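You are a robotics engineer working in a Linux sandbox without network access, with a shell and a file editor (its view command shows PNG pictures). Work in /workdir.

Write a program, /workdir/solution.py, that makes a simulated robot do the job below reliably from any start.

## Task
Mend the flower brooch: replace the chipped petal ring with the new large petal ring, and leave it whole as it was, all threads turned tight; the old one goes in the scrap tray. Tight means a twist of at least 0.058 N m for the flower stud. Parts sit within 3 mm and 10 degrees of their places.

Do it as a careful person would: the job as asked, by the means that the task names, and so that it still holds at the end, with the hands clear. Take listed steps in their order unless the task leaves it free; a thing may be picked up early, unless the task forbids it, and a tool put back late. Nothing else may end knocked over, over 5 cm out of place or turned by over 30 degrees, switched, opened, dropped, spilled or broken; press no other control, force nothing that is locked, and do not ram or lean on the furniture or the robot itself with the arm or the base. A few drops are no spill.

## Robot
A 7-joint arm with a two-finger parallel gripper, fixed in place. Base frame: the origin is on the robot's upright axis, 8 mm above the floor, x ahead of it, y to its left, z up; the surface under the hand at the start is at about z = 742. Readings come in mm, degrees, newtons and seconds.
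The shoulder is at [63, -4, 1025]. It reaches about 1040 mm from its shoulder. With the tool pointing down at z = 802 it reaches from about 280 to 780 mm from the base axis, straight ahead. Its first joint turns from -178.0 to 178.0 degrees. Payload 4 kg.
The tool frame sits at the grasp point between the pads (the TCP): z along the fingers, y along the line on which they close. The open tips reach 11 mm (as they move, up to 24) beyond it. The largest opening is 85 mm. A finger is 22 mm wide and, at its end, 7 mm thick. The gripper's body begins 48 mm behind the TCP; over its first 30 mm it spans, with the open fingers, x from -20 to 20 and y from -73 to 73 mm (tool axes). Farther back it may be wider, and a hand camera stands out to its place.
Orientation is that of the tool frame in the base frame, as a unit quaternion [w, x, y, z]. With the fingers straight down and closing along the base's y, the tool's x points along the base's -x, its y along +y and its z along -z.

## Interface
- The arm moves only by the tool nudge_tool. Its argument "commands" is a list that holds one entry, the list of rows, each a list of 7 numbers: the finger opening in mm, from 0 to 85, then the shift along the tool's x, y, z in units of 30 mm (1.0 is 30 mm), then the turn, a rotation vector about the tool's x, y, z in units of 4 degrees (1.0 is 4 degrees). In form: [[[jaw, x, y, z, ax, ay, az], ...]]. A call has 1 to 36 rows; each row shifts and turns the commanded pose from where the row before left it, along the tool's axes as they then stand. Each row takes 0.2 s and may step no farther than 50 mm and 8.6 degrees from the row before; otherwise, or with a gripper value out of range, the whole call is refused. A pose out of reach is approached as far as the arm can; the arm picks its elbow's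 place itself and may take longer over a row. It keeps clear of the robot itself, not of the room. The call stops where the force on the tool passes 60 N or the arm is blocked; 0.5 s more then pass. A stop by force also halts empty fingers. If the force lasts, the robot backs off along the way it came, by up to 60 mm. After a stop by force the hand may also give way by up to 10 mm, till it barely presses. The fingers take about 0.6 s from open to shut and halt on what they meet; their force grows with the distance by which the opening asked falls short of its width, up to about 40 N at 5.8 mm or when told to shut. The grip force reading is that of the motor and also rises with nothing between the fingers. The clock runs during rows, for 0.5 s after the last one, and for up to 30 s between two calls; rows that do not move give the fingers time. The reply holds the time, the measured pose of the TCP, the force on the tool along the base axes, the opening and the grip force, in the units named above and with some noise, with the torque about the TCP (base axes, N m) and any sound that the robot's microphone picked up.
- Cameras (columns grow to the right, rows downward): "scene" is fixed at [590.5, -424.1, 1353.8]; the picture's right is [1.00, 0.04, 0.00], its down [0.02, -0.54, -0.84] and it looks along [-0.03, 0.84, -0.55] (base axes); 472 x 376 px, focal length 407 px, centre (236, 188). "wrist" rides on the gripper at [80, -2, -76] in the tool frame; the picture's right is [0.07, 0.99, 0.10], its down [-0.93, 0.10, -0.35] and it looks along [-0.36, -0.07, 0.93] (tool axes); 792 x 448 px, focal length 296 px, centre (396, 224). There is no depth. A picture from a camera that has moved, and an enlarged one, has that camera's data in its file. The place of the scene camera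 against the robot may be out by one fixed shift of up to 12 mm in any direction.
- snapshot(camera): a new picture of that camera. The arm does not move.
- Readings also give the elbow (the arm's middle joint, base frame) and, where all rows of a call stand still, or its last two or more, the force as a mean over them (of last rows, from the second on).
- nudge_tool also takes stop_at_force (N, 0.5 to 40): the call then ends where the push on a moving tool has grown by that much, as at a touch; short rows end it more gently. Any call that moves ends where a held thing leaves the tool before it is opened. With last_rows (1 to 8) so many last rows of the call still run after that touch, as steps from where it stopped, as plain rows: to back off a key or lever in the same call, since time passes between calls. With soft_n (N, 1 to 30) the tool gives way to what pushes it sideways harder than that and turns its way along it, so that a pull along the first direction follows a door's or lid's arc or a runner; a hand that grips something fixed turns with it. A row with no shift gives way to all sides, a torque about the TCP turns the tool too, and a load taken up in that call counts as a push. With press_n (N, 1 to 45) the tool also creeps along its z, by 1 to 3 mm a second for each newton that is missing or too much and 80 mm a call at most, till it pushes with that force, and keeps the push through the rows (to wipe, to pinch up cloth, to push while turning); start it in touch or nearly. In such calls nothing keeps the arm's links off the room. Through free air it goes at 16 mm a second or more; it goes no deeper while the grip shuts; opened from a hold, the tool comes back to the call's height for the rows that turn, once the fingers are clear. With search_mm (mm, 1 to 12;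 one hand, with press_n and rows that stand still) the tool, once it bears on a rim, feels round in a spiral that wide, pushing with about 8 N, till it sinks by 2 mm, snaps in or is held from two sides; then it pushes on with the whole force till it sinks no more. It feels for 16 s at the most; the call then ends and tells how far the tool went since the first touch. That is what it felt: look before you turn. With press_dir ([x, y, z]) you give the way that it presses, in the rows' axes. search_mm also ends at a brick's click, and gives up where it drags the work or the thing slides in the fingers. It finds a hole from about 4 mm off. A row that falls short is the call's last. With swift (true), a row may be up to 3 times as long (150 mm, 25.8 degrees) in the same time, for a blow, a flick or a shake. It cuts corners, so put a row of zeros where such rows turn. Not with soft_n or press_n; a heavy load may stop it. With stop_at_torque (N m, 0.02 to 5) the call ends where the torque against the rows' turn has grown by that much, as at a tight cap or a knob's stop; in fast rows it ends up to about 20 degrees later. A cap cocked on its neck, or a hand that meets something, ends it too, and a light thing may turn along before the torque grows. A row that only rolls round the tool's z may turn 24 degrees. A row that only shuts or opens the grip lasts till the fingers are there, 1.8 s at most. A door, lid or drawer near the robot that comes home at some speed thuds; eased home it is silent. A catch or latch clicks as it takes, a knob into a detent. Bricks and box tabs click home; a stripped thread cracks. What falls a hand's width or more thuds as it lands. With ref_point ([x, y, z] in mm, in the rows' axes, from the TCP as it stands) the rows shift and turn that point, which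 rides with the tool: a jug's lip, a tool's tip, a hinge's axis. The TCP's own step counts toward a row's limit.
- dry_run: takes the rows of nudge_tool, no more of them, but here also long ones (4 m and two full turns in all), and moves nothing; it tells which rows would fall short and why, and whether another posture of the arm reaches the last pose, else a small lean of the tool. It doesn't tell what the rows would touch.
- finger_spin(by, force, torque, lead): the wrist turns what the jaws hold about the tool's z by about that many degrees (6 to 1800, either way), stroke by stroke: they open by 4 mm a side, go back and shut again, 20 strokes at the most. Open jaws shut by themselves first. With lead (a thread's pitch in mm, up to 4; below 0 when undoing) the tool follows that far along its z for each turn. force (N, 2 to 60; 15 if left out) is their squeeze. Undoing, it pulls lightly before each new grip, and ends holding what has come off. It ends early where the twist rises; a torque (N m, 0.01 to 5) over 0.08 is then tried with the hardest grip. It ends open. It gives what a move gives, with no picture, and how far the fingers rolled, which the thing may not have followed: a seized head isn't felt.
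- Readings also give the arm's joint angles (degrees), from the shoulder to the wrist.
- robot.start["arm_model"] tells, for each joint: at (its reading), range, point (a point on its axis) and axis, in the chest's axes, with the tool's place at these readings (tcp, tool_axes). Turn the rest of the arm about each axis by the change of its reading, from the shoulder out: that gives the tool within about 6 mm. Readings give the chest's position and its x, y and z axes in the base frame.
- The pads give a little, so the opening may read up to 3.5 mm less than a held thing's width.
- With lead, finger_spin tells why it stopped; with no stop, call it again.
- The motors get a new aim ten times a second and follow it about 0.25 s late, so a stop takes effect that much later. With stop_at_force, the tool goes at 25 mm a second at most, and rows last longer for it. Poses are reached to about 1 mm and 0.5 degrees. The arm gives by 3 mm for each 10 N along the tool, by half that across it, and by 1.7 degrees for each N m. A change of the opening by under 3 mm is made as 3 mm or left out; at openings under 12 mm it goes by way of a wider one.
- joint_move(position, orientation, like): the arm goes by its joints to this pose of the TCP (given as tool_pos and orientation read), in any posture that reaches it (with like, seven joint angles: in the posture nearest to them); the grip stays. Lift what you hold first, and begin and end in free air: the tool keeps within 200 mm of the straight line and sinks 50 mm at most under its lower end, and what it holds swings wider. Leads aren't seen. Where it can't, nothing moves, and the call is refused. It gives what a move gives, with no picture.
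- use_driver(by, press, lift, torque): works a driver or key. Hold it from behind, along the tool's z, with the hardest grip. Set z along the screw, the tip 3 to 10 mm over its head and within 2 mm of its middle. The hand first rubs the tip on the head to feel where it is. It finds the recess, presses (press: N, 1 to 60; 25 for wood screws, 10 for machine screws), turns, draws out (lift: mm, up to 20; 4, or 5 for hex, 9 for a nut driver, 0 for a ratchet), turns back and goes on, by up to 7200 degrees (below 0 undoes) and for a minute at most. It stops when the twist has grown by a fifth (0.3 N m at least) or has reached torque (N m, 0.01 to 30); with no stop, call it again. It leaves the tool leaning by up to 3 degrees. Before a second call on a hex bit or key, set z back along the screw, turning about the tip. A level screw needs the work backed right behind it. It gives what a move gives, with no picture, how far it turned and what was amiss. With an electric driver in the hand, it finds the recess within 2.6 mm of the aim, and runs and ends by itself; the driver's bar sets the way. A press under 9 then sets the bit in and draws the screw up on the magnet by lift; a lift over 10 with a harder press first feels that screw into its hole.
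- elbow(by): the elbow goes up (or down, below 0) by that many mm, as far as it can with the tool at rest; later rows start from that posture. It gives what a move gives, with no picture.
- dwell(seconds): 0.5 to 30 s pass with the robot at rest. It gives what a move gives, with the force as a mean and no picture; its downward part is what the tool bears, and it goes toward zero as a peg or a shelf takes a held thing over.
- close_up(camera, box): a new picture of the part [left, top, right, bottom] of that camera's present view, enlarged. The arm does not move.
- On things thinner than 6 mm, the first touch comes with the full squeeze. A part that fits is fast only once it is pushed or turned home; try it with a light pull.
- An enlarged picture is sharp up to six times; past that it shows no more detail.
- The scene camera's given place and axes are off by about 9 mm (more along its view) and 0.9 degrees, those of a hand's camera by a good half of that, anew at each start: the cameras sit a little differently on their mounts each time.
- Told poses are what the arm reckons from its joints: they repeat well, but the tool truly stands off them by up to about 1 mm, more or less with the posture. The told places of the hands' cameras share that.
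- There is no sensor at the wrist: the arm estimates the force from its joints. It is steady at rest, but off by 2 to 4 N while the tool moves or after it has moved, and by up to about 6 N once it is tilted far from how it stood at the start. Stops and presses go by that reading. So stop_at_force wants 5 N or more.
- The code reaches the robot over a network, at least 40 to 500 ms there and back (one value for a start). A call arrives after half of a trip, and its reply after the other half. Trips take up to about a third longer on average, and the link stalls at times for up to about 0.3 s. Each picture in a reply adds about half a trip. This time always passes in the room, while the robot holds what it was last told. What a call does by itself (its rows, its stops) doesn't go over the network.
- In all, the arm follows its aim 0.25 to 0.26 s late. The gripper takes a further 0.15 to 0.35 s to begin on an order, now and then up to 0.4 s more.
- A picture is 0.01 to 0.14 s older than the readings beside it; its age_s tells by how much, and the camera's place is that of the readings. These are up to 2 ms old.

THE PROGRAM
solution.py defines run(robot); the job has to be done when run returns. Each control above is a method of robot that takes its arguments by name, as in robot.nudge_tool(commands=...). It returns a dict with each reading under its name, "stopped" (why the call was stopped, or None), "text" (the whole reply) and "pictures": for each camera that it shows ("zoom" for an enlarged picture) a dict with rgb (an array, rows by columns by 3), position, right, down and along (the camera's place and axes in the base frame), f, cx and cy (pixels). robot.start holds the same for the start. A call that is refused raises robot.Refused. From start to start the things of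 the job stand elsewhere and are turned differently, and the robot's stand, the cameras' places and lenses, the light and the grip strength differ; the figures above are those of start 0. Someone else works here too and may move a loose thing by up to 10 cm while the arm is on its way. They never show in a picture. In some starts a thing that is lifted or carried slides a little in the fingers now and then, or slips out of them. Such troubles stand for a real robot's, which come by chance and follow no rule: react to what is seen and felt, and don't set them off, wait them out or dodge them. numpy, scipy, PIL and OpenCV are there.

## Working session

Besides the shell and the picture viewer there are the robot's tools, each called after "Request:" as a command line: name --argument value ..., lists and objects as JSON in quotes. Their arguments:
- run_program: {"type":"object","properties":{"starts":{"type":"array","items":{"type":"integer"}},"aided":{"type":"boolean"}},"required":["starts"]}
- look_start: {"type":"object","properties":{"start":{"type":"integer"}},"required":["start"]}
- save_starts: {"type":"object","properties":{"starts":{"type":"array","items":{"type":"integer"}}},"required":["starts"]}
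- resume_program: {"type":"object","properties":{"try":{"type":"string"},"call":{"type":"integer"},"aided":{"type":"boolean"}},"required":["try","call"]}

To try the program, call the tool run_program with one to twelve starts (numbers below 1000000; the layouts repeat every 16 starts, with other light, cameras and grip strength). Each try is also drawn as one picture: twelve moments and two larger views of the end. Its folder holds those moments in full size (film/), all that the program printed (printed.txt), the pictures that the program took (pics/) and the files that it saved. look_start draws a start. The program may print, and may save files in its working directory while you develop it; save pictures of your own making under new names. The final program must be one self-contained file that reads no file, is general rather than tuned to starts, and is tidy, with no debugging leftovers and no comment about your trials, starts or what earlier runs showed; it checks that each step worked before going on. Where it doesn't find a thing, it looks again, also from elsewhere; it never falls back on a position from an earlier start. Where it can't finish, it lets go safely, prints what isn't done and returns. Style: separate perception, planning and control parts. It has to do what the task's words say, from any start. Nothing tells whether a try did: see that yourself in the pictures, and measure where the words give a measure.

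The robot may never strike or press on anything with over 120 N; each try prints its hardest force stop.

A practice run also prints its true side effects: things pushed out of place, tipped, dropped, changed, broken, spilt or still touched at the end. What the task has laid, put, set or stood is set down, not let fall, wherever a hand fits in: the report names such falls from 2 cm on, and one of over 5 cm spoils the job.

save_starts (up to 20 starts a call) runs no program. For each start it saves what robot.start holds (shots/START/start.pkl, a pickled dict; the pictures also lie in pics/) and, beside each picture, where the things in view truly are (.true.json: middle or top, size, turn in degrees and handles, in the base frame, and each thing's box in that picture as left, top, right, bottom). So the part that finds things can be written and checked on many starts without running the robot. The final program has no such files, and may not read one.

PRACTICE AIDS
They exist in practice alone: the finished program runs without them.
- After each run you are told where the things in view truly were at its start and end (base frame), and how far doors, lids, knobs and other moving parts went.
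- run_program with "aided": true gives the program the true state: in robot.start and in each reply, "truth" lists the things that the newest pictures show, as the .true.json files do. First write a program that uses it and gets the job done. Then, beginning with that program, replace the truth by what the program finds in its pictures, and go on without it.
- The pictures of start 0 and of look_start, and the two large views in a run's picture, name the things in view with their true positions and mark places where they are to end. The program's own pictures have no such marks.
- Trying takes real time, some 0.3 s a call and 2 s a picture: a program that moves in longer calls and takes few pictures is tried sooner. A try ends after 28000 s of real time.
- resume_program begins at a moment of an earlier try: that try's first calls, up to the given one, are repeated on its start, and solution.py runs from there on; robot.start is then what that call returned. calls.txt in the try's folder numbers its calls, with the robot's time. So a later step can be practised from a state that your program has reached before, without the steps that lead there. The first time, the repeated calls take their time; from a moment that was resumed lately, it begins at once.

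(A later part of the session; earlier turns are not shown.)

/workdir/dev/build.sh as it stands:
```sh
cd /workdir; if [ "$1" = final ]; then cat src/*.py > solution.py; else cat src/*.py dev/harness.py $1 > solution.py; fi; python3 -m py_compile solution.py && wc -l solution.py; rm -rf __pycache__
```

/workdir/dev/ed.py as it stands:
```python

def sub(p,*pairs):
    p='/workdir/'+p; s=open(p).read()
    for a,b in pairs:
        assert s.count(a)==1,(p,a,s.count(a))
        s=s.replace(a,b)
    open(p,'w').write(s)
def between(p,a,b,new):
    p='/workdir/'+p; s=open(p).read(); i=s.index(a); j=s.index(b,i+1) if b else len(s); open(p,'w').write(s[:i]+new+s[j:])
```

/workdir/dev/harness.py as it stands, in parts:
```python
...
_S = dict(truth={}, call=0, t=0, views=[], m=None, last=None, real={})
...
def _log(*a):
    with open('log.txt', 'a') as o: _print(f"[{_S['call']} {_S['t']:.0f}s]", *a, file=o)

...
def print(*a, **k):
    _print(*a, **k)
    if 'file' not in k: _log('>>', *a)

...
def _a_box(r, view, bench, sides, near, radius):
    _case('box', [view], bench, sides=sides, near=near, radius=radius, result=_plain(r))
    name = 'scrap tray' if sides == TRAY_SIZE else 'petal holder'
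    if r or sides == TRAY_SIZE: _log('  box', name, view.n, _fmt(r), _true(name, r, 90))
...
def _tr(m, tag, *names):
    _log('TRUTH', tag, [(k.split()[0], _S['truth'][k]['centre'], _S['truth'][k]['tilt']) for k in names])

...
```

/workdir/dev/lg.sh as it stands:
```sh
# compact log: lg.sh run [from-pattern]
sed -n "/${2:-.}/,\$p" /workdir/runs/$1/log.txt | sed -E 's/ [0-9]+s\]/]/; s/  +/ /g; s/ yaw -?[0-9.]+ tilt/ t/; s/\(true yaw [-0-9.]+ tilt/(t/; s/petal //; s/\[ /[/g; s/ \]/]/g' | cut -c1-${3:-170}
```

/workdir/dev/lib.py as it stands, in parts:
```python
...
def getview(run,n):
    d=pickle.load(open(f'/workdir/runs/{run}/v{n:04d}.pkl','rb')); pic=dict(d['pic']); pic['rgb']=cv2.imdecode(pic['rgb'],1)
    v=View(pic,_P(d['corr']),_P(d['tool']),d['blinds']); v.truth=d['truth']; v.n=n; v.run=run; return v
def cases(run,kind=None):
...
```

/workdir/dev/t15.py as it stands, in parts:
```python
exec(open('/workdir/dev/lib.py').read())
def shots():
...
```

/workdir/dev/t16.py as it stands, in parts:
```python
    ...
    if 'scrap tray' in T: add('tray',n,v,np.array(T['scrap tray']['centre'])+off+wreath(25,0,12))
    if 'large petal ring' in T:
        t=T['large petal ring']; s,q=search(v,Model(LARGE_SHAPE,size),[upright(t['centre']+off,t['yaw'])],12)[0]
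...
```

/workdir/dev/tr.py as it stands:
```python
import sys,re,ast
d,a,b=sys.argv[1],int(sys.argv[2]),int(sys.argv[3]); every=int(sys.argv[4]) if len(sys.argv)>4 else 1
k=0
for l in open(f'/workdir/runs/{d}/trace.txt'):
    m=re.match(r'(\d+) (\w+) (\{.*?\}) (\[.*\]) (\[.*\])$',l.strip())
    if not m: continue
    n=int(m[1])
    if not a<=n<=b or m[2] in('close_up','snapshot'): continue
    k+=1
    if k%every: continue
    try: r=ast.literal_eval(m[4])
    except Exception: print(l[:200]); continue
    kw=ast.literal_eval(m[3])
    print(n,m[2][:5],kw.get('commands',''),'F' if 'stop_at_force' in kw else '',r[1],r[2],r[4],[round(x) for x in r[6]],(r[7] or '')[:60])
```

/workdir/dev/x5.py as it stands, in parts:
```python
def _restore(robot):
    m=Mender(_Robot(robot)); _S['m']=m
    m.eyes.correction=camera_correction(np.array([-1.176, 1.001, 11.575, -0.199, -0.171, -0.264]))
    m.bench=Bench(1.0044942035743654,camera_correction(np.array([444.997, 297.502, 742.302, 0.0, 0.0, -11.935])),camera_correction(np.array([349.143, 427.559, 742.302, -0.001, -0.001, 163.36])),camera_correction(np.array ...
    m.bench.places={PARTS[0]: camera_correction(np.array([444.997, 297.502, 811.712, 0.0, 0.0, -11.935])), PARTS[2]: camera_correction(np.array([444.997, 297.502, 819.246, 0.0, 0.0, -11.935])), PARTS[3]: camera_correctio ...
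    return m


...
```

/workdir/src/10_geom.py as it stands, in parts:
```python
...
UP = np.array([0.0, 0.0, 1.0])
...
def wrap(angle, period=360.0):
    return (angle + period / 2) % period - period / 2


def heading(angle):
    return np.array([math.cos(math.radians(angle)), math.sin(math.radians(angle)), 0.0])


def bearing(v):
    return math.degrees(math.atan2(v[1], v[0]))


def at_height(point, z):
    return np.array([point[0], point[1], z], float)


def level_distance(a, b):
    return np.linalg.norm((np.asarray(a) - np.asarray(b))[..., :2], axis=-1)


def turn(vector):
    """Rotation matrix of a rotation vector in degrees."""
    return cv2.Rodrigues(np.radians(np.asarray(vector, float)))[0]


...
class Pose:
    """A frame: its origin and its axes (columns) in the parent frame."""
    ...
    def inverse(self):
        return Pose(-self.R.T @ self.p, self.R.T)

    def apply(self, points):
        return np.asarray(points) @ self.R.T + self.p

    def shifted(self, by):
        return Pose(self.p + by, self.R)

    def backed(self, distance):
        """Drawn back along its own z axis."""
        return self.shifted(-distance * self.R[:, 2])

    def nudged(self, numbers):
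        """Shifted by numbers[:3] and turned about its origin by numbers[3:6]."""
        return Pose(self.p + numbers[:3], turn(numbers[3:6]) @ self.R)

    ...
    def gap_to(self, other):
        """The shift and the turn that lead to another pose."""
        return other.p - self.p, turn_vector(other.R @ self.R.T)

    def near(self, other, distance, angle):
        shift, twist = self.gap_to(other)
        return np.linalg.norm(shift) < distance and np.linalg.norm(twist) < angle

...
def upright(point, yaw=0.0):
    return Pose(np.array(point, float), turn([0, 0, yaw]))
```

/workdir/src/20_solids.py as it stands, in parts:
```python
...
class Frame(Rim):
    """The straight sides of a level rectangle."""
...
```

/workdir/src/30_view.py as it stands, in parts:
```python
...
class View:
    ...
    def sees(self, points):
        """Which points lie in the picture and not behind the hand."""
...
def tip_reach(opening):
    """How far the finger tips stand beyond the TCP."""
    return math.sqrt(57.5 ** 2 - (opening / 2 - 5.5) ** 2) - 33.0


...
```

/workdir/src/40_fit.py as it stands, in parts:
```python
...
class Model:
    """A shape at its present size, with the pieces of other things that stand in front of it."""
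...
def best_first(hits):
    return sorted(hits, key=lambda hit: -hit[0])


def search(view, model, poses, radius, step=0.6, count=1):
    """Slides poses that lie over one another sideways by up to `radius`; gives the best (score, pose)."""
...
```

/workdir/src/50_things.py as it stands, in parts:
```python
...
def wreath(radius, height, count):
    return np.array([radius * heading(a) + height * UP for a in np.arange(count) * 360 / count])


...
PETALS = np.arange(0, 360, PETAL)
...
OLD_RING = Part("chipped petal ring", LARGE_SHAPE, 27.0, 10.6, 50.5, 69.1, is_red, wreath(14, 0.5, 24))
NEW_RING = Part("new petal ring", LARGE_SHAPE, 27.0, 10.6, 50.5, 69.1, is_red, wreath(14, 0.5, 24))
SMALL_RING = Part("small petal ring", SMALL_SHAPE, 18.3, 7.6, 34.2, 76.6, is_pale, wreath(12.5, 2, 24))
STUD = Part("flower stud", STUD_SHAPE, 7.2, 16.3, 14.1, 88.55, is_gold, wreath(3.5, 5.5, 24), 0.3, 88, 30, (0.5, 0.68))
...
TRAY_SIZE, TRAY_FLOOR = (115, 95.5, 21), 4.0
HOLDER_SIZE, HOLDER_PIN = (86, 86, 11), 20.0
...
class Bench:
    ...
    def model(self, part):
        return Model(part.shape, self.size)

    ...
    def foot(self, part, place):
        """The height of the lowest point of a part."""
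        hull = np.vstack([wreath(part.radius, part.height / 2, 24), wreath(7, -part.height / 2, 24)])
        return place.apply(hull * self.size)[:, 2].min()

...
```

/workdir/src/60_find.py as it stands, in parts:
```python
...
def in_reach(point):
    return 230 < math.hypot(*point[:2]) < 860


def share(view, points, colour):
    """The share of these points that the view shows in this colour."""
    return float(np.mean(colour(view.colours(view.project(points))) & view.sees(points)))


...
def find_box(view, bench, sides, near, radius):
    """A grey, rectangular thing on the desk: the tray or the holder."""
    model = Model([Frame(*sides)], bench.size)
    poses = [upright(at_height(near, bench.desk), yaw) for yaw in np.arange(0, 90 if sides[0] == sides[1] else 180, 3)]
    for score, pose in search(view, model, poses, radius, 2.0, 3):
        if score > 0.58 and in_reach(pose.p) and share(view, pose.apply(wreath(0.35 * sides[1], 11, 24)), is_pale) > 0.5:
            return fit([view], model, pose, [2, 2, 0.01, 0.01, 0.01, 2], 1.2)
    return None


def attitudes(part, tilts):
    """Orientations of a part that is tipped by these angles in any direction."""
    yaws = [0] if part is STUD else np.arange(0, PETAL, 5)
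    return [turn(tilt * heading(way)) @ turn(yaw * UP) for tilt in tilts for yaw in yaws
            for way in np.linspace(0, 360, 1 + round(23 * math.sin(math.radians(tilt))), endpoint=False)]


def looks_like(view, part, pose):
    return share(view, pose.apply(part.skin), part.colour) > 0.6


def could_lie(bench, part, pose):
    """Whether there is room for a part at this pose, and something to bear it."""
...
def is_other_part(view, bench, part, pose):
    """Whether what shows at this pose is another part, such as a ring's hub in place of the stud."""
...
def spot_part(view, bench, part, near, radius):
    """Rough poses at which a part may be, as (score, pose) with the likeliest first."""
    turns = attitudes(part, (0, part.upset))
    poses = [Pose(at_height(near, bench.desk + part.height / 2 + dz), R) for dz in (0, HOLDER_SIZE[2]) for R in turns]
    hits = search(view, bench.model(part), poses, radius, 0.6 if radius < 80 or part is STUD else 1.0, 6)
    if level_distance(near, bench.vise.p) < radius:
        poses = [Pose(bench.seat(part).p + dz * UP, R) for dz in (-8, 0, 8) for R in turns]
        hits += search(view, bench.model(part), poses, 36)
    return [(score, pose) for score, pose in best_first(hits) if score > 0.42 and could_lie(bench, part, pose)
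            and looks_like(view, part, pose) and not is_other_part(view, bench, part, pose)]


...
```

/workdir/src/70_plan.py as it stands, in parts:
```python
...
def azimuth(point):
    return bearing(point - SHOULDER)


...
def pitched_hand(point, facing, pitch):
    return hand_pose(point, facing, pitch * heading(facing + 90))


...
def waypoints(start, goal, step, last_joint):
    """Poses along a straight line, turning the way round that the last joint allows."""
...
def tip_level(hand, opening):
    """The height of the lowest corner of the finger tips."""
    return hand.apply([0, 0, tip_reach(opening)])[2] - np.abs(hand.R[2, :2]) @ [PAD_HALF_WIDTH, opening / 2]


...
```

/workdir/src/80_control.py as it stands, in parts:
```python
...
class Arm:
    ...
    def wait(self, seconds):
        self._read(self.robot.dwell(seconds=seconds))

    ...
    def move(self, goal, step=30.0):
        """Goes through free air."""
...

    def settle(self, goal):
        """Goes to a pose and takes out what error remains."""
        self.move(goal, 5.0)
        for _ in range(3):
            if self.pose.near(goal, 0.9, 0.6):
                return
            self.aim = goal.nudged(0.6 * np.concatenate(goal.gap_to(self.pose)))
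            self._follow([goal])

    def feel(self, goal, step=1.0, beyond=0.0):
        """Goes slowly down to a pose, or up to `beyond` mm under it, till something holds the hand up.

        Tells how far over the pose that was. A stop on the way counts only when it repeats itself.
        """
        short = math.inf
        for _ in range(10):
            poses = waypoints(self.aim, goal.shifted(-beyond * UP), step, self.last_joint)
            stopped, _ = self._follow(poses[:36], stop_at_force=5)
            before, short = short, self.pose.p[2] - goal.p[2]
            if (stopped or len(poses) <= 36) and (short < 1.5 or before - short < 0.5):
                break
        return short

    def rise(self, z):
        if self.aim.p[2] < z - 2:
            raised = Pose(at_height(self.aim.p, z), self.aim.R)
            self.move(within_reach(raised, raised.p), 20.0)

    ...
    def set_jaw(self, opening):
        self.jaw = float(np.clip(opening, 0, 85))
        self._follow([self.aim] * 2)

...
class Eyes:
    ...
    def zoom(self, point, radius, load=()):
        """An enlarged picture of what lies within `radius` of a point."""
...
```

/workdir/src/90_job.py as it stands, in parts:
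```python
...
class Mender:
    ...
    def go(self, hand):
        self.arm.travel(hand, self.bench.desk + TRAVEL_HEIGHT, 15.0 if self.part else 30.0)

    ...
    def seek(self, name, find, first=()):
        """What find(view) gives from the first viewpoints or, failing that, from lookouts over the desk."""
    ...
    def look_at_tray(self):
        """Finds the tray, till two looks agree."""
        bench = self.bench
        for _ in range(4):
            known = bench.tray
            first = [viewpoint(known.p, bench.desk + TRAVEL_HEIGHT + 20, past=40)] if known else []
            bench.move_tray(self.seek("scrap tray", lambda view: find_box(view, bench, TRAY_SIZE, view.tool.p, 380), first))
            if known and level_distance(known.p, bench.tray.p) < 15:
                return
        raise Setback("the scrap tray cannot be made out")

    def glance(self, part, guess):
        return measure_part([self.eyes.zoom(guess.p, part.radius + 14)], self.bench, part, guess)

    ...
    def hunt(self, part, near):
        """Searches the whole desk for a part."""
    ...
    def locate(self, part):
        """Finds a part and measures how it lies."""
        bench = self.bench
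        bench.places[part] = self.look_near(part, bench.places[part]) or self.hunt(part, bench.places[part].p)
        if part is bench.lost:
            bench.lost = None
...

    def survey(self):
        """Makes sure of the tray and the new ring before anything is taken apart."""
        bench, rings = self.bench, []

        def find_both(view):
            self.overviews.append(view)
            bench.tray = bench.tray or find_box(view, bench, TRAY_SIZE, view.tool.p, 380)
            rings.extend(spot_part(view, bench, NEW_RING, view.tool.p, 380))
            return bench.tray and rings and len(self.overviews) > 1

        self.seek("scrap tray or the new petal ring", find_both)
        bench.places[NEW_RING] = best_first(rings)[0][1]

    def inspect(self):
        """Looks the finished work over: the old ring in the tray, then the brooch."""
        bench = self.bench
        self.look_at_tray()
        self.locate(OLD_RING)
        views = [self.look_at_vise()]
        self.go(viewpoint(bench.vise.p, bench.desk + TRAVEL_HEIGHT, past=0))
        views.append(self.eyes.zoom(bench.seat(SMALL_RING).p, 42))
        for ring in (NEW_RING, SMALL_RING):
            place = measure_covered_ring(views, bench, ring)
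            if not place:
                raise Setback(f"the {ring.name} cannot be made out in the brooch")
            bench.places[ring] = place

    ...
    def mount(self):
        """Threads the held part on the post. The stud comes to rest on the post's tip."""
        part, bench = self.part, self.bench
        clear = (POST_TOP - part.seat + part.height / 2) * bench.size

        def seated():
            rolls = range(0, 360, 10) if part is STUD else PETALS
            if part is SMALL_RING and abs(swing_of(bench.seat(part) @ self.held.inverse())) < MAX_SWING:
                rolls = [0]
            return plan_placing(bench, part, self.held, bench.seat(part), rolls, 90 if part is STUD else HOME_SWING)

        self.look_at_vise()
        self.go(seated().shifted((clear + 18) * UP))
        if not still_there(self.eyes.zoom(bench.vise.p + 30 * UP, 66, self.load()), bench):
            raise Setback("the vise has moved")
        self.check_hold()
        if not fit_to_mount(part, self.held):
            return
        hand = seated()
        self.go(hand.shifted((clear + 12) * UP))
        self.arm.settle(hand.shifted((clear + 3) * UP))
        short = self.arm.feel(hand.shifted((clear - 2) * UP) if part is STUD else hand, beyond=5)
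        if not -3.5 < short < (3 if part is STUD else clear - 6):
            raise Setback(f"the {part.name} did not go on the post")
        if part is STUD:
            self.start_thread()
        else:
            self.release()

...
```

```bash
cd /workdir && sh dev/lg.sh 022_start158 . 150 | grep -B4 -A8 'Trying'; echo; sh dev/lg.sh 022_start121 . 150 | grep -B3 -A9 'Trying'; for r in 38 171; do echo; sh dev/lg.sh 022_start$r . 150 | grep -E -B5 -A6 'Trying' | grep -vE 'MOUNT|RECOV|still'; sh dev/lg.sh 022_start$r . 150 | grep -E ' cal | vise '; done
cat > dev/margins.py <<'E'
import sys,re,glob
for f in sorted(sum((glob.glob(f'/workdir/runs/{a}/log.txt') for a in sys.argv[1:]),[])):
    M={}; none=[]
    for l in open(f):
        m=re.search(r'meas (\w+) \[.*?\] \[.*?\] yaw \S+ tilt \S+ \[(.*?)\] (HELD)?',l)
        if m: k=m[1][:2]+('H' if m[3] else ''); M[k]=min(M.get(k,9),*map(float,m[2].split(',')))
        m=re.search(r'(onpost|covered).*\] \[([0-9., ]*)\]',l)
        if m: k=m[1][:3]; M[k]=min(M.get(k,9),*map(float,m[2].split(',')))
        m=re.search(r'still \d+ (\S+)',l)
        if m: M['still']=min(M.get('still',9),float(m[1]))
        if ('None' in l and 'spin' not in l and 'box' not in l) or 'HUNT' in l: none.append(' '.join(l.split()[:1]+l.split()[2:4]))
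    print(f.split('/')[-2],' '.join(f'{k} {v}' for k,v in sorted(M.items())),none[:6] or '')
E
python3 dev/margins.py '022*' 017_start{25,27,31,34,37} 016_start1{2,3,4,6,7}
```

```text
[166] meas small [166] [559.1 406.9 824.2] t 0.2 [0.89] ERR [1.1 -0.1 0.2] yaw 0.0 (t 0)
[169] meas flower [169] [660.4 329.6 757.] t 0.3 [0.99] ERR [1.4 -0.4 2.] yaw -6.6 (t 0)
[172] meas flower [169, 172] [659.9 329.8 755.4] t 0.3 [1.0, 0.94] ERR [0.9 -0.2 0.4] yaw -6.6 (t 0)
[176] TAKE_UP flower stud
[178] >> Trying again: the flower stud is not in the fingers.
[178] RECOVER
[182] spot flower 182 45 [] TRUE [656.0, 251.0, 755.0] t 0
[182] meas flower [182] None None TRUE [656.0, 251.0, 755.0] t 0
[182] HUNT flower stud [660.1 329.8 755.3]
[189] spot flower 189 220 ['0.72 [660. 248.2 755.3] 0'] TRUE [656.0, 251.0, 755.0] t 0
[191] meas flower [189] [658.5 251. 755.9] t 0.0 [0.92] ERR [2.5 0. 0.9] yaw 21.0 (t 0)
[194] meas flower [189, 194] [657.8 250.7 756.] t 0.0 [0.92, 0.99] ERR [1.8 -0.3 1.] yaw 21.0 (t 0)
[196] meas flower [194, 196] [657.5 250.4 755.8] t 0.0 [1.0, 0.99] ERR [1.5 -0.6 0.8] yaw 21.0 (t 0)

[143] meas new [143] [593. 213.2 780.4] t 1.3 [0.75] HELD [-1.5 -0.1 18.8] tilt 1.3 w 48.7 ERR [-0. 0.2 -0.6] yaw 0.1 (t 0)
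[143] MOUNT
[145] ! nudge_tool stopped in row 5: the held thing left the tool; the commanded pose is now the measured one []
[145] >> Trying again: a part slipped from the fingers.
[145] RECOVER
[148] spot new 148 45 [] TRUE [538.0, 221.0, 750.0] t 0
[148] meas new [148] None None TRUE [538.0, 221.0, 750.0] t 0
[148] HUNT new ring [568.7 273. 749.5]
[150] spot new 150 220 ['0.43 [538.1 221.6 749.5] 0'] TRUE [538.0, 221.0, 750.0] t 0
[153] spot new 153 220 ['0.45 [538.1 221.6 749.5] 0'] TRUE [538.0, 221.0, 750.0] t 0
[156] meas new [153] [538.1 221.6 751.] t 0.5 [0.73] ERR [0.1 0.6 1.] yaw -0.2 (t 0)
[159] meas new [153, 159] [538.1 220.9 749.] t 1.2 [0.72, 0.73] ERR [0.1 -0.1 -1.] yaw -0.2 (t 0)
[161] meas new [159, 161] [538.1 220.8 750.8] t 1.6 [0.74, 0.71] ERR [0.1 -0.2 0.8] yaw -0.2 (t 0)

[169] meas small [169] [480.7 443.3 789.4] t 0.9 [0.83] HELD [-0. 0.1 21.5] tilt 0.8 w 33.2 ERR [0.7 1.3 -1.6] yaw -0.3 (t 0)
[176] meas small [176] [574.1 362.9 860.6] t 0.1 [0.82] HELD [-0. 0. 21.2] tilt 0.8 w 33.2 ERR [0.1 0.9 -1.4] yaw 0.6 (t 1)
[180] feel 5 -> 11.6 calls 2 F [-1.0, 2.8, -0.3]
[180] >> Trying again: the small ring did not go on the post.
[188] meas small [188] [574.7 361.9 860.5] t 0.4 [0.82] HELD [0.1 0.1 20.4] tilt 0.7 w 33.2 ERR [0.7 0.9 -1.5] yaw 0.2 (t 1)
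[192] feel 5 -> 0.6 calls 1 F [-0.4, 0.8, 2.6]
[195] meas small [195] [575.1 362.1 828.5] t 0.1 [0.88] ERR [1.1 0.1 -0.5] yaw -0.2 (t 0)
[22] cal [-3.9 -1.4 -0.4] size 0.961 [574.4 362.1 755.2] t 0.0 ERR [0.4 0.1 -0.] yaw 0.0 (t 0)

[144] meas new [144] [739.5 129. 796.9] t 0.4 [0.85] HELD [-0.6 0.1 16.] tilt 0.1 w 51.3 ERR [0.5 1. -0.1] yaw -0.2 (t 0)
[151] meas new [151] [554.1 255.4 861.7] t 0.5 [0.84] HELD [-0.3 -0.3 16.1] tilt 0.4 w 51.3 ERR [1.1 1.4 -0.3] yaw 0.3 (t 0)
[155] feel 5 -> 22.2 calls 2 F [0.5, 0.7, 2.2]
[155] >> Trying again: the new ring did not go on the post.
[163] meas new [163] [552.3 255.2 861.3] t 0.2 [0.85] HELD [-0.3 -0.2 15.7] tilt 0.4 w 51.3 ERR [0.3 1.2 0.3] yaw 0.2 (t 0)
[166] feel 5 -> 0.3 calls 1 F [-0.7, 0.3, 3.7]
[169] meas new [169] [552.4 254.6 819.] t 0.2 [0.81] ERR [0.4 0.6 0.] yaw 0.2 (t 0)
[22] cal [2.4 -1.2 -1.7] size 1.018 [552.6 254.8 748.5] t 0.0 ERR [0.6 0.8 -0.3] yaw 0.4 (t 0)
016_start12 ch 0.8 chH 0.78 cov 0.86 fl 0.86 flH 0.68 ne 0.79 neH 0.79 onp 0.76 sm 0.89 smH 0.83 still 0.9 
016_start13 ch 0.8 chH 0.83 cov 0.88 fl 0.85 flH 0.59 ne 0.83 neH 0.82 onp 0.69 sm 0.88 smH 0.87 still 0.98 
016_start14 ch 0.77 chH 0.8 cov 0.87 fl 0.84 flH 0.61 ne 0.77 neH 0.79 onp 0.66 sm 0.86 smH 0.81 still 0.98 ['[146 meas small', '[150 meas small', '[150 HUNT small']
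016_start16 ch 0.78 chH 0.78 cov 0.86 fl 0.84 flH 0.71 ne 0.78 neH 0.79 onp 0.72 sm 0.89 smH 0.85 still 0.95 
016_start17 ch 0.8 chH 0.78 cov 0.89 fl 0.72 flH 0.66 ne 0.81 neH 0.8 onp 0.68 sm 0.88 smH 0.82 still 0.91 
017_start25 ch 0.8 chH 0.79 cov 0.87 fl 0.89 flH 0.67 ne 0.8 neH 0.8 onp 0.73 sm 0.89 smH 0.83 still 0.93 ['[186 meas flower', '[188 meas flower', '[188 HUNT flower']
017_start27 ch 0.83 chH 0.81 cov 0.88 fl 0.84 flH 0.65 ne 0.82 neH 0.79 onp 0.72 sm 0.89 smH 0.84 still 0.98 
017_start31 ch 0.82 chH 0.83 cov 0.88 fl 0.81 flH 0.65 ne 0.81 neH 0.82 onp 0.71 sm 0.89 smH 0.83 still 0.92 
017_start34 ch 0.77 chH 0.75 cov 0.86 fl 0.84 flH 0.66 ne 0.74 neH 0.79 onp 0.67 sm 0.67 smH 0.76 still 0.92 
017_start37 ch 0.79 chH 0.81 cov 0.89 fl 0.89 flH 0.68 ne 0.83 neH 0.83 onp 0.77 sm 0.89 smH 0.84 still 0.97 ['[131 meas new']
022_start110 ch 0.78 chH 0.78 cov 0.87 fl 0.84 flH 0.58 ne 0.78 neH 0.77 onp 0.64 sm 0.88 smH 0.81 still 0.96 
022_start121 ch 0.73 chH 0.78 cov 0.83 fl 0.89 flH 0.69 ne 0.65 neH 0.74 onp 0.71 sm 0.88 smH 0.81 still 0.92 ['[148 meas new', '[148 HUNT new']
022_start138 ch 0.79 chH 0.8 cov 0.86 fl 0.84 flH 0.62 ne 0.78 neH 0.8 onp 0.72 sm 0.87 smH 0.82 still 0.95 ['[172 meas flower', '[174 meas flower', '[174 HUNT flower']
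022_start158 ch 0.78 chH 0.77 cov 0.85 fl 0.92 flH 0.65 ne 0.75 neH 0.8 onp 0.73 sm 0.88 smH 0.82 still 0.96 ['[182 meas flower', '[182 HUNT flower']
022_start164 ch 0.75 chH 0.76 cov 0.84 fl 0.87 flH 0.67 ne 0.75 neH 0.75 onp 0.66 sm 0.87 smH 0.82 still 0.98 
022_start171 ch 0.81 chH 0.81 cov 0.9 fl 0.88 flH 0.63 ne 0.81 neH 0.84 onp 0.69 sm 0.88 smH 0.87 still 0.97 
022_start175 ch 0.8 chH 0.77 cov 0.88 fl 0.87 flH 0.66 ne 0.8 neH 0.78 onp 0.69 sm 0.88 smH 0.82 still 0.93 
022_start38 ch 0.76 chH 0.78 cov 0.89 fl 0.89 flH 0.64 ne 0.78 neH 0.79 onp 0.65 sm 0.87 smH 0.8 still 0.95 
```

```bash
cd /workdir && python3 dev/tr.py 022_start171 148 166 | cut -c1-110; echo; python3 dev/tr.py 022_start38 173 192 | cut -c1-110; cat > dev/t18.py <<'E'
exec(open('/workdir/dev/lib.py').read())
for run in sum((runs(a) for a in sys.argv[1:]),[]):
    o=[]
    for c in cases(run,'spot'):
        if c['radius']<100: continue
        v=getview(run,c['views'][0]); b=c['bench']; part=c['part']; near=c['near']; radius=c['radius']
        turns = attitudes(part, (0, part.upset))
        poses = [Pose(at_height(near, b.desk + part.height / 2 + dz), R) for dz in (0, HOLDER_SIZE[2]) for R in turns]
        hits = search(v, b.model(part), poses, radius, 0.6 if radius < 80 or part is STUD else 1.0, 6)
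        t=c['truth'].get({'new petal ring':'large petal ring'}.get(part.name,part.name)); t=np.array(t['centre'])
        hits=[(s,p) for s,p in hits if s>.25 and could_lie(b,part,p) and looks_like(v,part,p) and not is_other_part(v,b,part,p)]
        o.append((part.name[0]+('W' if radius>300 else '')+' %.2f%s/%.2f'%(max([s for s,p in hits if level_distance(p.p,t)<15],default=0),'' if v.sees(t+wreath(part.radius,0,8)).all() else '-',max([s for s,p in hits if level_distance(p.p,t)>=15],default=0))).replace('0.00','').replace('0.',''))
    print(run,', '.join(o),flush=True)
E
python3 dev/t18.py '022*' > /tmp/o1 & python3 dev/t18.py 017_start{25,27,31,34,37} 016_start1{2,3,4,6,7}; wait; cat /tmp/o1
```

```text
148 nudge (5, 47.42004471644297)  [553.7, 254.7, 889.3] [-0.6, 1.2, 0.2] 51.3 [34, 41, 14, 76, -10, 64, -86] 
149 nudge (2, 47.42004471644297)  [554.0, 254.9, 877.8] [0.0, 0.2, 1.6] 51.3 [34, 42, 13, 77, -10, 62, -86] 
152 nudge (2, 47.42004471644297)  [553.8, 254.9, 871.3] [0.3, 0.2, 0.7] 51.3 [34, 42, 13, 78, -10, 61, -86] 
153 nudge (3, 47.42004471644297)  [553.1, 254.9, 862.0] [1.6, 0.8, 2.1] 51.3 [34, 43, 13, 78, -11, 60, -86] 
154 nudge (32, 47.42004471644297) F [553.4, 255.1, 857.2] [0.1, 0.1, 2.5] 51.3 [34, 43, 13, 79, -11, 59, -86] 
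155 nudge (28, 47.42004471644297) F [553.3, 255.1, 857.1] [0.5, 0.7, 2.2] 51.3 [34, 43, 13, 79, -11, 59, -86] 
156 dwell   [553.4, 255.1, 857.2] [0.5, 0.6, 2.0] 51.3 [34, 43, 13, 79, -11, 59, -86] 
157 nudge (3, 47.42004471644297)  [553.4, 255.3, 888.5] [-0.2, 0.3, 0.5] 51.3 [35, 42, 14, 76, -10, 64, -86] 
158 nudge (5, 47.42004471644297)  [550.9, 305.2, 889.0] [0.3, -3.6, 1.1] 51.3 [41, 45, 19, 70, -14, 67, -109] 
160 nudge (5, 47.42004471644297)  [552.3, 254.7, 889.4] [1.0, -1.3, -0.9] 51.3 [35, 41, 14, 76, -10, 64, -86] 
161 nudge (2, 47.42004471644297)  [552.4, 254.9, 877.0] [-0.1, 1.1, 1.8] 51.3 [35, 42, 14, 77, -10, 62, -86] 
164 nudge (2, 47.42004471644297)  [552.6, 255.0, 870.9] [-1.6, 1.0, 2.5] 51.3 [35, 43, 14, 78, -10, 62, -86] 
165 nudge (3, 47.42004471644297)  [552.5, 255.0, 861.4] [-2.5, 0.5, 1.6] 51.3 [35, 43, 14, 78, -10, 60, -86] 
166 nudge (32, 47.42004471644297) F [552.4, 254.1, 834.8] [-0.7, 0.3, 3.7] 51.3 [34, 45, 13, 80, -11, 57, -85]

173 nudge (5, 28.859925918952968)  [574.8, 363.1, 895.3] [0.3, 1.7, 0.9] 33.2 [47, 52, 28, 56, -22, 76, -95] 
174 nudge (2, 28.859925918952968)  [574.0, 363.1, 881.8] [-0.4, 1.3, 0.3] 33.2 [47, 53, 28, 57, -22, 74, -95] 
177 nudge (2, 28.859925918952968)  [575.0, 362.7, 876.0] [-1.9, 1.2, 1.8] 33.2 [47, 53, 27, 57, -22, 74, -95] 
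178 nudge (3, 28.859925918952968)  [575.2, 362.6, 866.4] [-1.0, 2.4, 0.8] 33.2 [47, 54, 27, 58, -22, 73, -94] 
179 nudge (22, 28.859925918952968) F [574.6, 363.1, 861.5] [-1.6, 2.2, 0.4] 33.2 [47, 54, 27, 58, -22, 72, -94
180 nudge (17, 28.859925918952968) F [574.7, 363.2, 861.6] [-1.0, 2.8, -0.3] 33.2 [47, 54, 27, 58, -22, 72, -9
181 dwell   [574.7, 363.2, 861.6] [-0.8, 2.8, -0.7] 33.2 [47, 54, 27, 58, -22, 72, -94] 
182 nudge (3, 28.859925918952968)  [574.9, 362.6, 895.1] [-3.3, 0.1, 1.6] 33.2 [46, 52, 27, 56, -21, 76, -95] 
183 nudge (5, 28.859925918952968)  [565.4, 410.8, 895.2] [-2.2, 2.0, 0.0] 33.2 [49, 56, 28, 48, -24, 80, -108]
185 nudge (5, 28.859925918952968)  [574.3, 361.9, 894.6] [-1.0, 0.5, 2.5] 33.2 [46, 52, 27, 56, -21, 76, -96] 
186 nudge (2, 28.859925918952968)  [574.4, 362.2, 880.9] [0.1, 2.3, -0.7] 33.2 [47, 53, 27, 58, -21, 74, -95] 
189 nudge (2, 28.859925918952968)  [574.2, 362.1, 874.8] [-1.1, 1.7, 0.6] 33.2 [47, 53, 27, 58, -21, 73, -95] 
190 nudge (3, 28.859925918952968)  [574.3, 362.3, 865.1] [-0.6, 1.8, 0.8] 33.2 [47, 54, 27, 59, -22, 72, -95] 
191 nudge (1, 28.859925918952968)  [574.6, 362.4, 866.5] [-0.4, 1.3, 0.1] 33.2 [47, 54, 27, 59, -21, 72, -95] 
192 nudge (22, 28.859925918952968) F [574.5, 362.8, 849.8] [-0.4, 0.8, 2.6] 33.2 [47, 54, 26, 60, -22, 70, -95
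017_start25 nW 63/, nW -/, f 70/49, f -/48, f -/, f 70/, f -/34, f -/46, f -/
017_start27 nW 53-/, nW -/
017_start31 nW 71/, nW 51-/
017_start34 nW 54/, nW -/
017_start37 nW 58/59, nW -/
016_start12 nW 65/26, nW 68/, nW 67/, nW 65/, nW 64/
016_start13 nW 59/27, nW -/
016_start14 nW 70/26, nW -/, s 74/, s 74/, s -/, s -/, s -/, s 74/, s 75/
016_start16 nW 61/, nW 54-/
016_start17 nW 43-/, nW -/
022_start110 nW 68/25, nW -/, nW 66/, nW 64/29, nW /32
022_start121 nW 44/30, nW -/, n 43/, n -/, n -/, n 45/, n -/, n -/, n -/
022_start138 nW 59/, nW -/, f 68/, f -/, f -/, f -/, f -/36, f -/, f -/
022_start158 nW 70/, nW -/, nW 68/, f -/, f -/, f -/, f -/, f 72/, f -/, f -/
022_start164 nW 57/, nW -/
022_start171 nW 65/60, nW 52-/
022_start175 nW 70/, nW -/
022_start38 nW 61/26, nW 63/
```

```bash
cd /workdir && cat > /tmp/e.py <<'E'
exec(open('/workdir/dev/ed.py').read())
between('src/80_control.py','    def settle','    def feel','''    def settle(self, goal):
        """Goes to a nearby pose in short stretches, taking out after each what error the arm has."""
        for pose in [*waypoints(self.aim, goal, 3.5, self.last_joint)[:-1], goal, goal, goal]:
            self.move(pose)
            if pose is goal and level_distance(self.pose.p, goal.p) < 0.5 and self.pose.near(goal, 1.0, 0.6):
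                return
            self.aim = pose.nudged(0.5 * np.concatenate(pose.gap_to(self.pose)))

''')
sub('src/60_find.py',("if score > 0.42 and could_lie(bench, part, pose)\n            and looks_like","if score > part.doubt[0] - 0.12\n            and could_lie(bench, part, pose) and looks_like"))
between('src/90_job.py','    def survey','    def inspect','''    def survey(self):
        """Makes sure of the tray and the new ring before anything is taken apart."""
        bench = self.bench

        def find_tray(view):
            self.overviews.append(view)
            bench.tray = bench.tray or find_box(view, bench, TRAY_SIZE, view.tool.p, 380)
            return bench.tray and len(self.overviews) > 1

        self.seek("scrap tray", find_tray)
        rings = best_first([hit for view in self.overviews for hit in spot_part(view, bench, NEW_RING, view.tool.p, 380)])
        bench.places[NEW_RING] = rings[0][1] if rings else self.hunt(NEW_RING, bench.vise.p)

''')
sub('src/90_job.py',("self.arm.settle(hand.shifted((clear + 3) * UP))","self.arm.settle(hand.shifted((clear + 2) * UP))"))
E
python3 /tmp/e.py; cat > dev/t19.py <<'E'
exec(open('/workdir/dev/lib.py').read())
for run in sum((runs(a) for a in sys.argv[1:]),[]):
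    o=[]
    for c in cases(run,'box'):
        v=getview(run,c['views'][0]); b=c['bench']; near=c['near']; radius=c['radius']; sides=c['sides']
        model = Model([Frame(*sides)], b.size)
        poses = [upright(at_height(near, b.desk), yaw) for yaw in np.arange(0, 90 if sides[0] == sides[1] else 180, 3)]
        hits=[(s,p) for s,p in search(v, model, poses, radius, 2.0, 3) if in_reach(p.p) and share(v, p.apply(wreath(0.35 * sides[1], 11, 24)), is_pale) > 0.5]
        nm='scrap tray' if sides==TRAY_SIZE else 'petal holder'
        if nm not in c['truth']: continue
        t=np.array(c['truth'][nm]['centre']); vis=v.sees(t+wreath(55,0,12)).mean()
        o.append((nm[6]+' %.2f%s/%.2f'%(max([s for s,p in hits if level_distance(p.p,t)<12],default=0),'' if vis>.9 else '-',max([s for s,p in hits if level_distance(p.p,t)>=40],default=0))).replace('0.00','').replace('0.',''))
    print(run,', '.join(o),flush=True)
E
python3 dev/t19.py '022*' > /tmp/o1 & python3 dev/t19.py 017_start{25,27,31,34,37} 016_start1{2,3,4,6,7}; wait; cat /tmp/o1
```

```text
017_start25 t 73-/53, t 88/, h -/, t 88/
017_start27 t -/52, t 76-/47, t 89/, h 76/, t 92/
017_start31 t 92/, t 92/, h 86/, t 92/
017_start34 t -/47, t 62-/, t 93/, h 75/, t 92/
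017_start37 t 92/, t 93/, h 82/, t 93/
016_start12 t -/49, t -/48, t 52-/, t -/49, t 92/, t 92/, h 76/, t 91/
016_start13 t -/49, t 71-/, t 93/, h 78/, t 93/
016_start14 t -/51, t 63-/, t 91/, h 46-/, t 89/
016_start16 t -/49, t 76-/, t 93/, h 87/, t 93/
016_start17 t -/42, t 88/, t 86/, h 90/, t 79/
022_start110 t -/51, t 56-/, t -/51, t -/45, t 90/, t 89/, h 75/, t 88/
022_start121 t 83/55, t 86/, h -/, h -/, h -/, t 86/
022_start138 t -/50, t 90/, t 91/, h 78/, t 91/
022_start158 t -/51, t 55-/, t 61-/48, t 91/45, h 76/, t 90/45
022_start164 t -/50, t 78/, t 94/, h 96/, t 95/
022_start171 t 62-/57, t 93/, h 77/, t 93/
022_start175 t 61-/45, t 88/, h 81/, t 91/
022_start38 t 83/56, t 86/, h 62-/37, t 84/
```

```bash
cd /workdir && cat > /tmp/e.py <<'E'
exec(open('/workdir/dev/ed.py').read())
sub('src/60_find.py',("""    model = Model([Frame(*sides)], bench.size)
    poses""","""    model, least = Model([Frame(*sides)], bench.size), 0.68 if sides == TRAY_SIZE else 0.55
    poses"""),("if score > 0.58 and","if score > least and"))
E
python3 /tmp/e.py; sed -n '1,/^    return m/p' dev/x5.py > dev/r8.py; cat dev/r8.py > dev/x6.py; cat >> dev/x6.py <<'E'


def run(robot):
    m = _restore(robot); a = m.arm; b = m.bench; part = NEW_RING
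    b.places[part] = Pose(np.array([515.5, 522.3, 747.5]), turn([180, 0, 0]))
    p = m.locate(part); T = lambda: _S['truth']['large petal ring']
    for pitch, sink, edge, sq in ((-5, 0, 16, 3), (-10, 0, 16, 3), (-20, 0, 15.8, 3)):
        try:
            w = 29.4 * b.size
            yaw = bearing(p.R[:, 0]) + 22.5
            facing = min(yaw + PETALS, key=lambda f: abs(wrap(f - azimuth(p.p) + 10)))
            h = pitched_hand(p.p, facing, pitch); h = h.backed(tip_reach(w))
            h = h.shifted(11 * h.R[:, 0] + edge * b.size * heading(facing))
            h = h.shifted((b.desk - tip_level(h, w)) * UP)
            a.jaw = w + 6; m.go(h.shifted(20 * UP)); a.settle(h.shifted(10 * UP)); s = a.feel(h, 1.0, 5)
            z = tip_level(a.pose, w) - b.desk; e = a.pose.p - h.p
            a.set_jaw(w - sq); a.wait(0.5); o1 = a.opening; F = _S['last']['ft_force']; h = a.aim
            held = a.pose.inverse() @ p
            a.move(h.shifted(30 * UP), 3); q = m.glance(part, a.pose @ held)
            _tr(m, f'{pitch} {edge} touch {s:.1f} tip {z:.1f} err {e} open {o1} {a.opening} F {F}', 'large petal ring')
            if T()['centre'][2] > 752:
                held = a.pose.inverse() @ q
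                g = pitched_hand(p.p, azimuth(p.p) - 10, -80); g = g.shifted((b.desk - b.foot(part, g @ held)) * UP)
                a.move(h.shifted(70 * UP), 6); a.move(g.shifted(25 * UP), 10); q = m.glance(part, a.pose @ held); held = a.pose.inverse() @ q
                _tr(m, 'pitched', 'large petal ring')
                s = a.feel(g, 1.0, 6); q = m.glance(part, a.pose @ held) or a.pose @ held
                rim = q.apply(wreath(25.3, 4.3, 72)); low = rim[rim[:, 2].argmin()]
                c = a.aim.apply([-11, 0, tip_reach(w) - 2]); axis = heading(azimuth(p.p) - 10 + 90); g = a.aim
                for ang in (10, 20, 30, 40):
                    a.move(g.shifted(low + turn(-ang * axis) @ (c - low) * 0.985 - c), 2); m.eyes.zoom(q.p, 45)
                    _tr(m, f"drag {ang} {a.opening} F {_S['last']['ft_force']}", 'large petal ring')
                a.set_jaw(64); a.move(a.aim.shifted(40 * UP), 8); p = m.locate(part)
                break
            a.set_jaw(w + 10); a.move(h.shifted(30 * UP), 6)
        except Setback as e:
            _log('SETBACK', pitch, e); a.rise(b.desk + 100)
        a.set_jaw(75); p = m.locate(part)
        if p.tilt < 20: break
E
sh dev/build.sh dev/x6.py
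```

```text
1761 solution.py
```

Request:
resume_program --try "013_start8" --call 139 --aided true

```text
start 8: the program ran to its end; ended at 401 s after 44 calls; force stops 0; side effects: none; picture: runs/023_start8/film.png
truly, at the start (base frame, mm): brooch vise middle [445.0, 297.0, 787.0], turned -12.0 degrees; large petal ring middle [648.0, 165.0, 748.0], turned -80.0 degrees; small petal ring middle [445.0, 297.0, 820.0], turned -12.0 degrees; flower stud middle [445.0, 297.0, 832.0], turned -12.0 degrees; chipped petal ring middle [445.0, 297.0, 812.0], turned -12.0 degrees; brooch scrap top [349.0, 428.0, 747.0], turned -17.0 degrees; scrap tray middle [349.0, 428.0, 753.0], turned -17.0 degrees
truly, at the end (base frame, mm): brooch vise middle [445.0, 297.0, 787.0], turned -12.0 degrees; large petal ring middle [514.0, 520.0, 748.0], turned -73.0 degrees; small petal ring middle [445.0, 297.0, 820.0], turned -12.0 degrees; flower stud middle [445.0, 297.0, 832.0], turned -12.0 degrees; chipped petal ring middle [445.0, 297.0, 812.0], turned -12.0 degrees; brooch scrap top [338.0, 420.0, 747.0], turned -18.0 degrees; scrap tray middle [338.0, 420.0, 753.0], turned -18.0 degrees; label printer power button middle [657.0, 708.0, 830.0], slid to -0.0 (shut 0.0, open 2.0); label printer middle [696.0, 700.0, 785.0], turned -39.0 degrees; petal holder middle [655.0, 262.0, 751.0], turned -47.0 degrees; label printer lid middle [731.0, 742.0, 840.0], turned to -0.0 degrees (shut 0.0, open 100.0); leaflet middle [850.0, 524.0, 937.0], turned -40.0 degrees; code scanner middle [564.0, 831.0, 874.0], turned -39.0 degrees; code scanner power button middle [580.0, 850.0, 1007.0], slid to -0.0 (shut 0.0, open 2.0); code scanner cord middle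 [676.0, 884.0, 771.0]; code scanner plug middle [710.0, 882.0, 863.0], turned -39.0 degrees
truly, parts that move: label printer power button slides from 0 (shut) to 2 (open) mm: -0 at the start, -0 to -0 on the way, -0 at the end; label printer lid turns from 0 (shut) to 100 (open) degrees: -0 at the start, -0 to -0 on the way, -0 at the end; code scanner power button slides from 0 (shut) to 2 (open) mm: -0 at the start, -0 to -0 on the way, -0 at the end
```

```bash
cd /workdir && sh dev/lg.sh 023_start8 . 200; python3 dev/tr.py 023_start8 8 60 | cut -c1-140 | tail -22
```

```text
[5] meas new [5] [515.4 522.4 747.4] t 179.1 [0.85] ERR [0.4 0.4 -0.6] yaw 0.0 (t 180)
[9] meas new [5, 9] [515.3 522.4 747.3] t 179.5 [0.85, 0.82] ERR [0.3 0.4 -0.7] yaw -0.0 (t 180)
[17] feel 5 -> -0.8 calls 1 F [0.9, -1.0, 1.0]
[21] meas new [21] [515.3 522. 776.1] t 179.7 [0.82] ERR [0.3 -0. -1.9] yaw -0.2 (t 180)
[21] TRUTH -5 16 touch -0.8 tip -0.8 err [-0.6 0.5 -0.8] open 29.6 29.6 F [1.3, 0.0, 2.3] [('large', [515.0, 522.0, 778.0], 180)]
[24] meas new [24] [526.8 530.4 794.6] t 105.5 [0.85] ERR [0.8 0.4 -1.4] yaw -4.3 (t 105)
[24] TRUTH pitched [('large', [526.0, 530.0, 796.0], 105)]
[25] feel 6 -> -1.9 calls 1 F [2.0, -2.5, 0.4]
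[26] meas new [26] [527.1 530.3 767.9] t 106.7 [0.85] ERR [1.1 0.3 -1.1] yaw -2.4 (t 106)
[28] TRUTH drag 10 29.6 F [1.7, -3.7, -1.6] [('large', [520.0, 526.0, 769.0], 105)]
[30] TRUTH drag 20 29.6 F [1.6, -3.6, -1.8] [('large', [514.0, 521.0, 769.0], 105)]
[32] TRUTH drag 30 29.6 F [3.5, -3.5, 0.6] [('large', [509.0, 517.0, 769.0], 106)]
[34] TRUTH drag 40 29.6 F [3.6, -3.7, 4.3] [('large', [505.0, 513.0, 769.0], 105)]
[40] meas new [40] [514.5 520.5 747.5] t 179.4 [0.82] ERR [0.5 0.5 -0.5] yaw -0.0 (t 180)
[44] meas new [40, 44] [514.5 520.5 747.2] t 179.5 [0.83, 0.85] ERR [0.5 0.5 -0.8] yaw -0.1 (t 180)
13 nudge (2, 35.53212958508634)  [537.5, 534.1, 783.2] [-0.4, -0.2, -0.3] 35.1 [48, 68, -3, 39, 5, 68, -21] 
14 nudge (2, 35.53212958508634)  [537.1, 535.2, 780.5] [0.1, 0.3, 0.6] 35.1 [48, 68, -3, 39, 5, 68, -21] 
15 nudge (2, 35.53212958508634)  [537.1, 534.1, 777.3] [1.0, -1.0, -0.6] 35.1 [48, 69, -3, 39, 5, 68, -21] 
16 nudge (2, 35.53212958508634)  [537.0, 534.2, 777.2] [1.1, -0.8, -0.6] 35.1 [48, 69, -3, 39, 5, 68, -21] 
17 nudge (15, 35.53212958508634) F [536.4, 535.2, 766.1] [0.9, -1.0, 1.0] 35.1 [48, 69, -3, 39, 5, 67, -21] stopped in row 15: the force on 
18 nudge (2, 26.53212958508634)  [536.8, 535.0, 766.8] [0.8, -0.7, 2.2] 29.6 [48, 69, -3, 39, 5, 67, -22] 
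19 dwell   [536.8, 535.0, 766.8] [1.3, 0.0, 2.3] 29.6 [48, 69, -3, 39, 5, 67, -21] 
20 nudge (11, 26.53212958508634)  [537.5, 534.9, 796.3] [0.0, -2.2, -0.7] 29.6 [48, 68, -3, 37, 5, 70, -21] 
22 nudge (8, 26.53212958508634)  [537.6, 535.2, 836.9] [0.0, 0.0, -0.7] 29.6 [48, 66, -3, 34, 5, 76, -21] 
23 nudge (28, 26.53212958508634)  [515.9, 522.3, 824.8] [1.4, -3.8, -3.4] 29.6 [82, 74, 36, 112, -21, -67, -33] 
25 nudge (31, 26.53212958508634) F [517.0, 522.8, 797.8] [2.0, -2.5, 0.4] 29.6 [82, 77, 35, 110, -23, -68, -34] stopped in row 29: the force
27 nudge (5, 26.53212958508634)  [510.6, 518.6, 797.9] [1.7, -3.7, -1.6] 29.6 [82, 77, 35, 112, -23, -68, -34] 
29 nudge (5, 26.53212958508634)  [505.0, 513.3, 798.8] [1.6, -3.6, -1.8] 29.6 [83, 77, 35, 113, -23, -70, -34] 
31 nudge (5, 26.53212958508634)  [499.5, 509.3, 798.0] [3.5, -3.5, 0.6] 29.6 [83, 77, 34, 114, -23, -70, -34] 
33 nudge (5, 26.53212958508634)  [495.4, 505.4, 798.1] [3.6, -3.7, 4.3] 29.6 [83, 77, 34, 115, -24, -71, -34] 
35 nudge (2, 64.0)  [495.0, 505.4, 798.2] [2.3, -3.4, -0.8] 64.4 [83, 77, 34, 115, -23, -71, -34] 
36 nudge (6, 64.0)  [494.5, 504.4, 834.8] [1.2, -5.1, -3.7] 64.4 [84, 72, 36, 118, -21, -70, -33] 
37 nudge (4, 64.0)  [493.9, 504.9, 883.1] [2.3, -4.2, -1.3] 64.4 [85, 65, 38, 121, -17, -66, -32] 
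38 nudge (36, 64.0)  [489.5, 555.8, 884.2] [1.2, -1.1, -0.2] 64.4 [64, 57, 30, 50, -26, 69, -99] 
39 nudge (4, 64.0)  [488.5, 561.0, 884.0] [1.2, -0.6, -0.4] 64.4 [60, 63, 31, 34, -27, 83, -110] 
42 nudge (10, 73.72695728050545)  [525.9, 505.2, 883.4] [0.5, -0.4, -0.2] 74.4 [43, 61, 18, 39, -36, 84, -80] 
43 nudge (4, 73.72695728050545)  [526.4, 505.5, 795.6] [0.8, -0.8, -1.1] 74.4 [43, 66, 16, 45, -37, 74, -75] 
```

View /workdir/runs/023_start8/film.png

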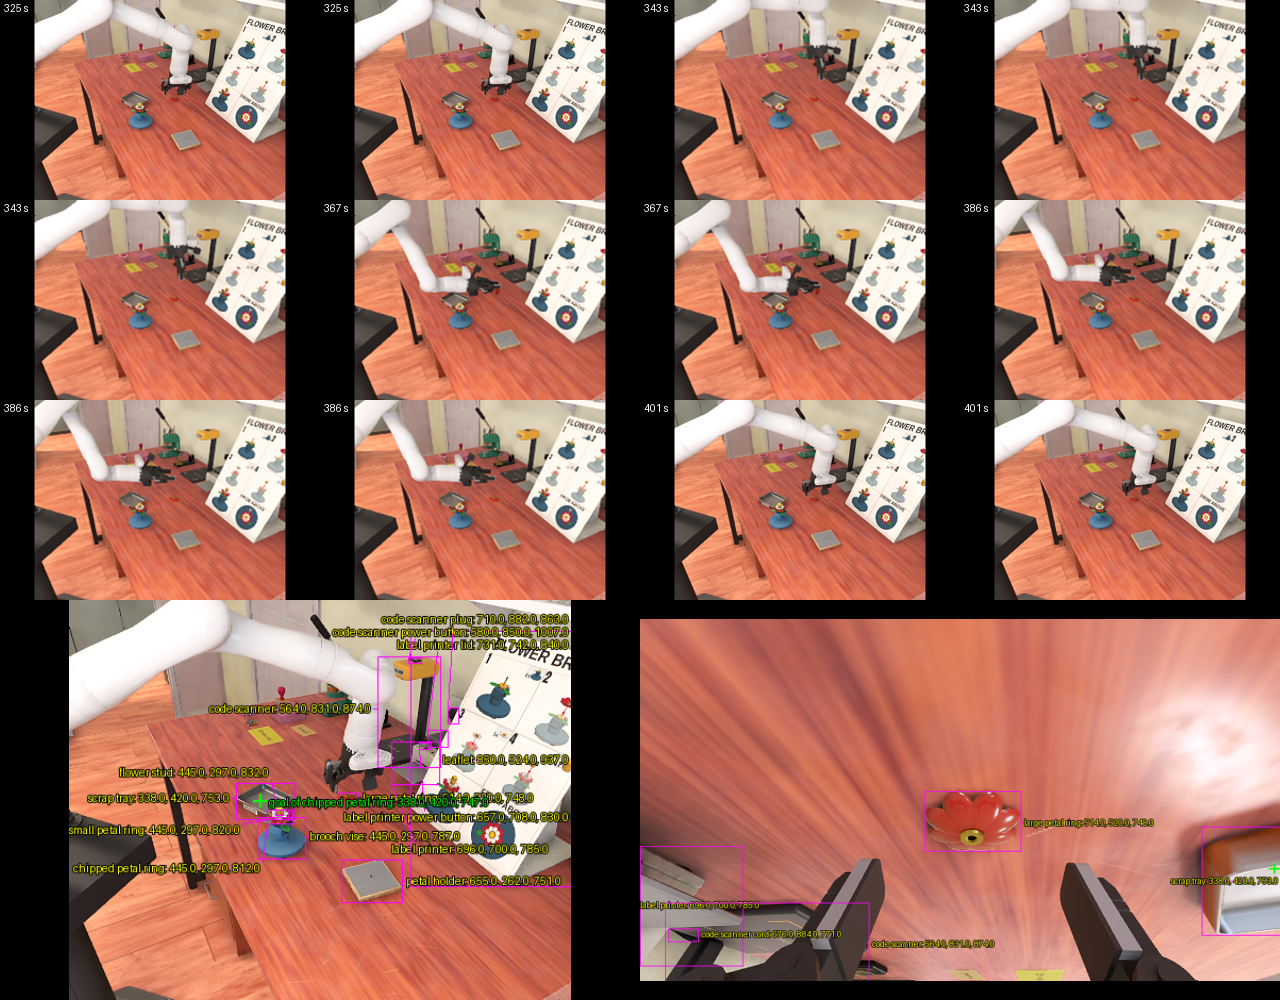

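```bash
cd /workdir && cat > /tmp/e.py <<'E'
exec(open('/workdir/dev/ed.py').read())
sub('dev/x6.py',("g = pitched_hand(p.p, azimuth(p.p) - 10, -80)","b.places[part] = p = upright([645, 150, 748]); g = pitched_hand(p.p, azimuth(p.p), -80)"),
("a.move(h.shifted(70 * UP), 6); a.move(g.shifted(25 * UP), 10)","m.go(g.shifted(25 * UP))"),("azimuth(p.p) - 10 + 90","azimuth(p.p) + 90"))
E
python3 /tmp/e.py; sh dev/build.sh dev/x6.py
```

```text
1761 solution.py
```

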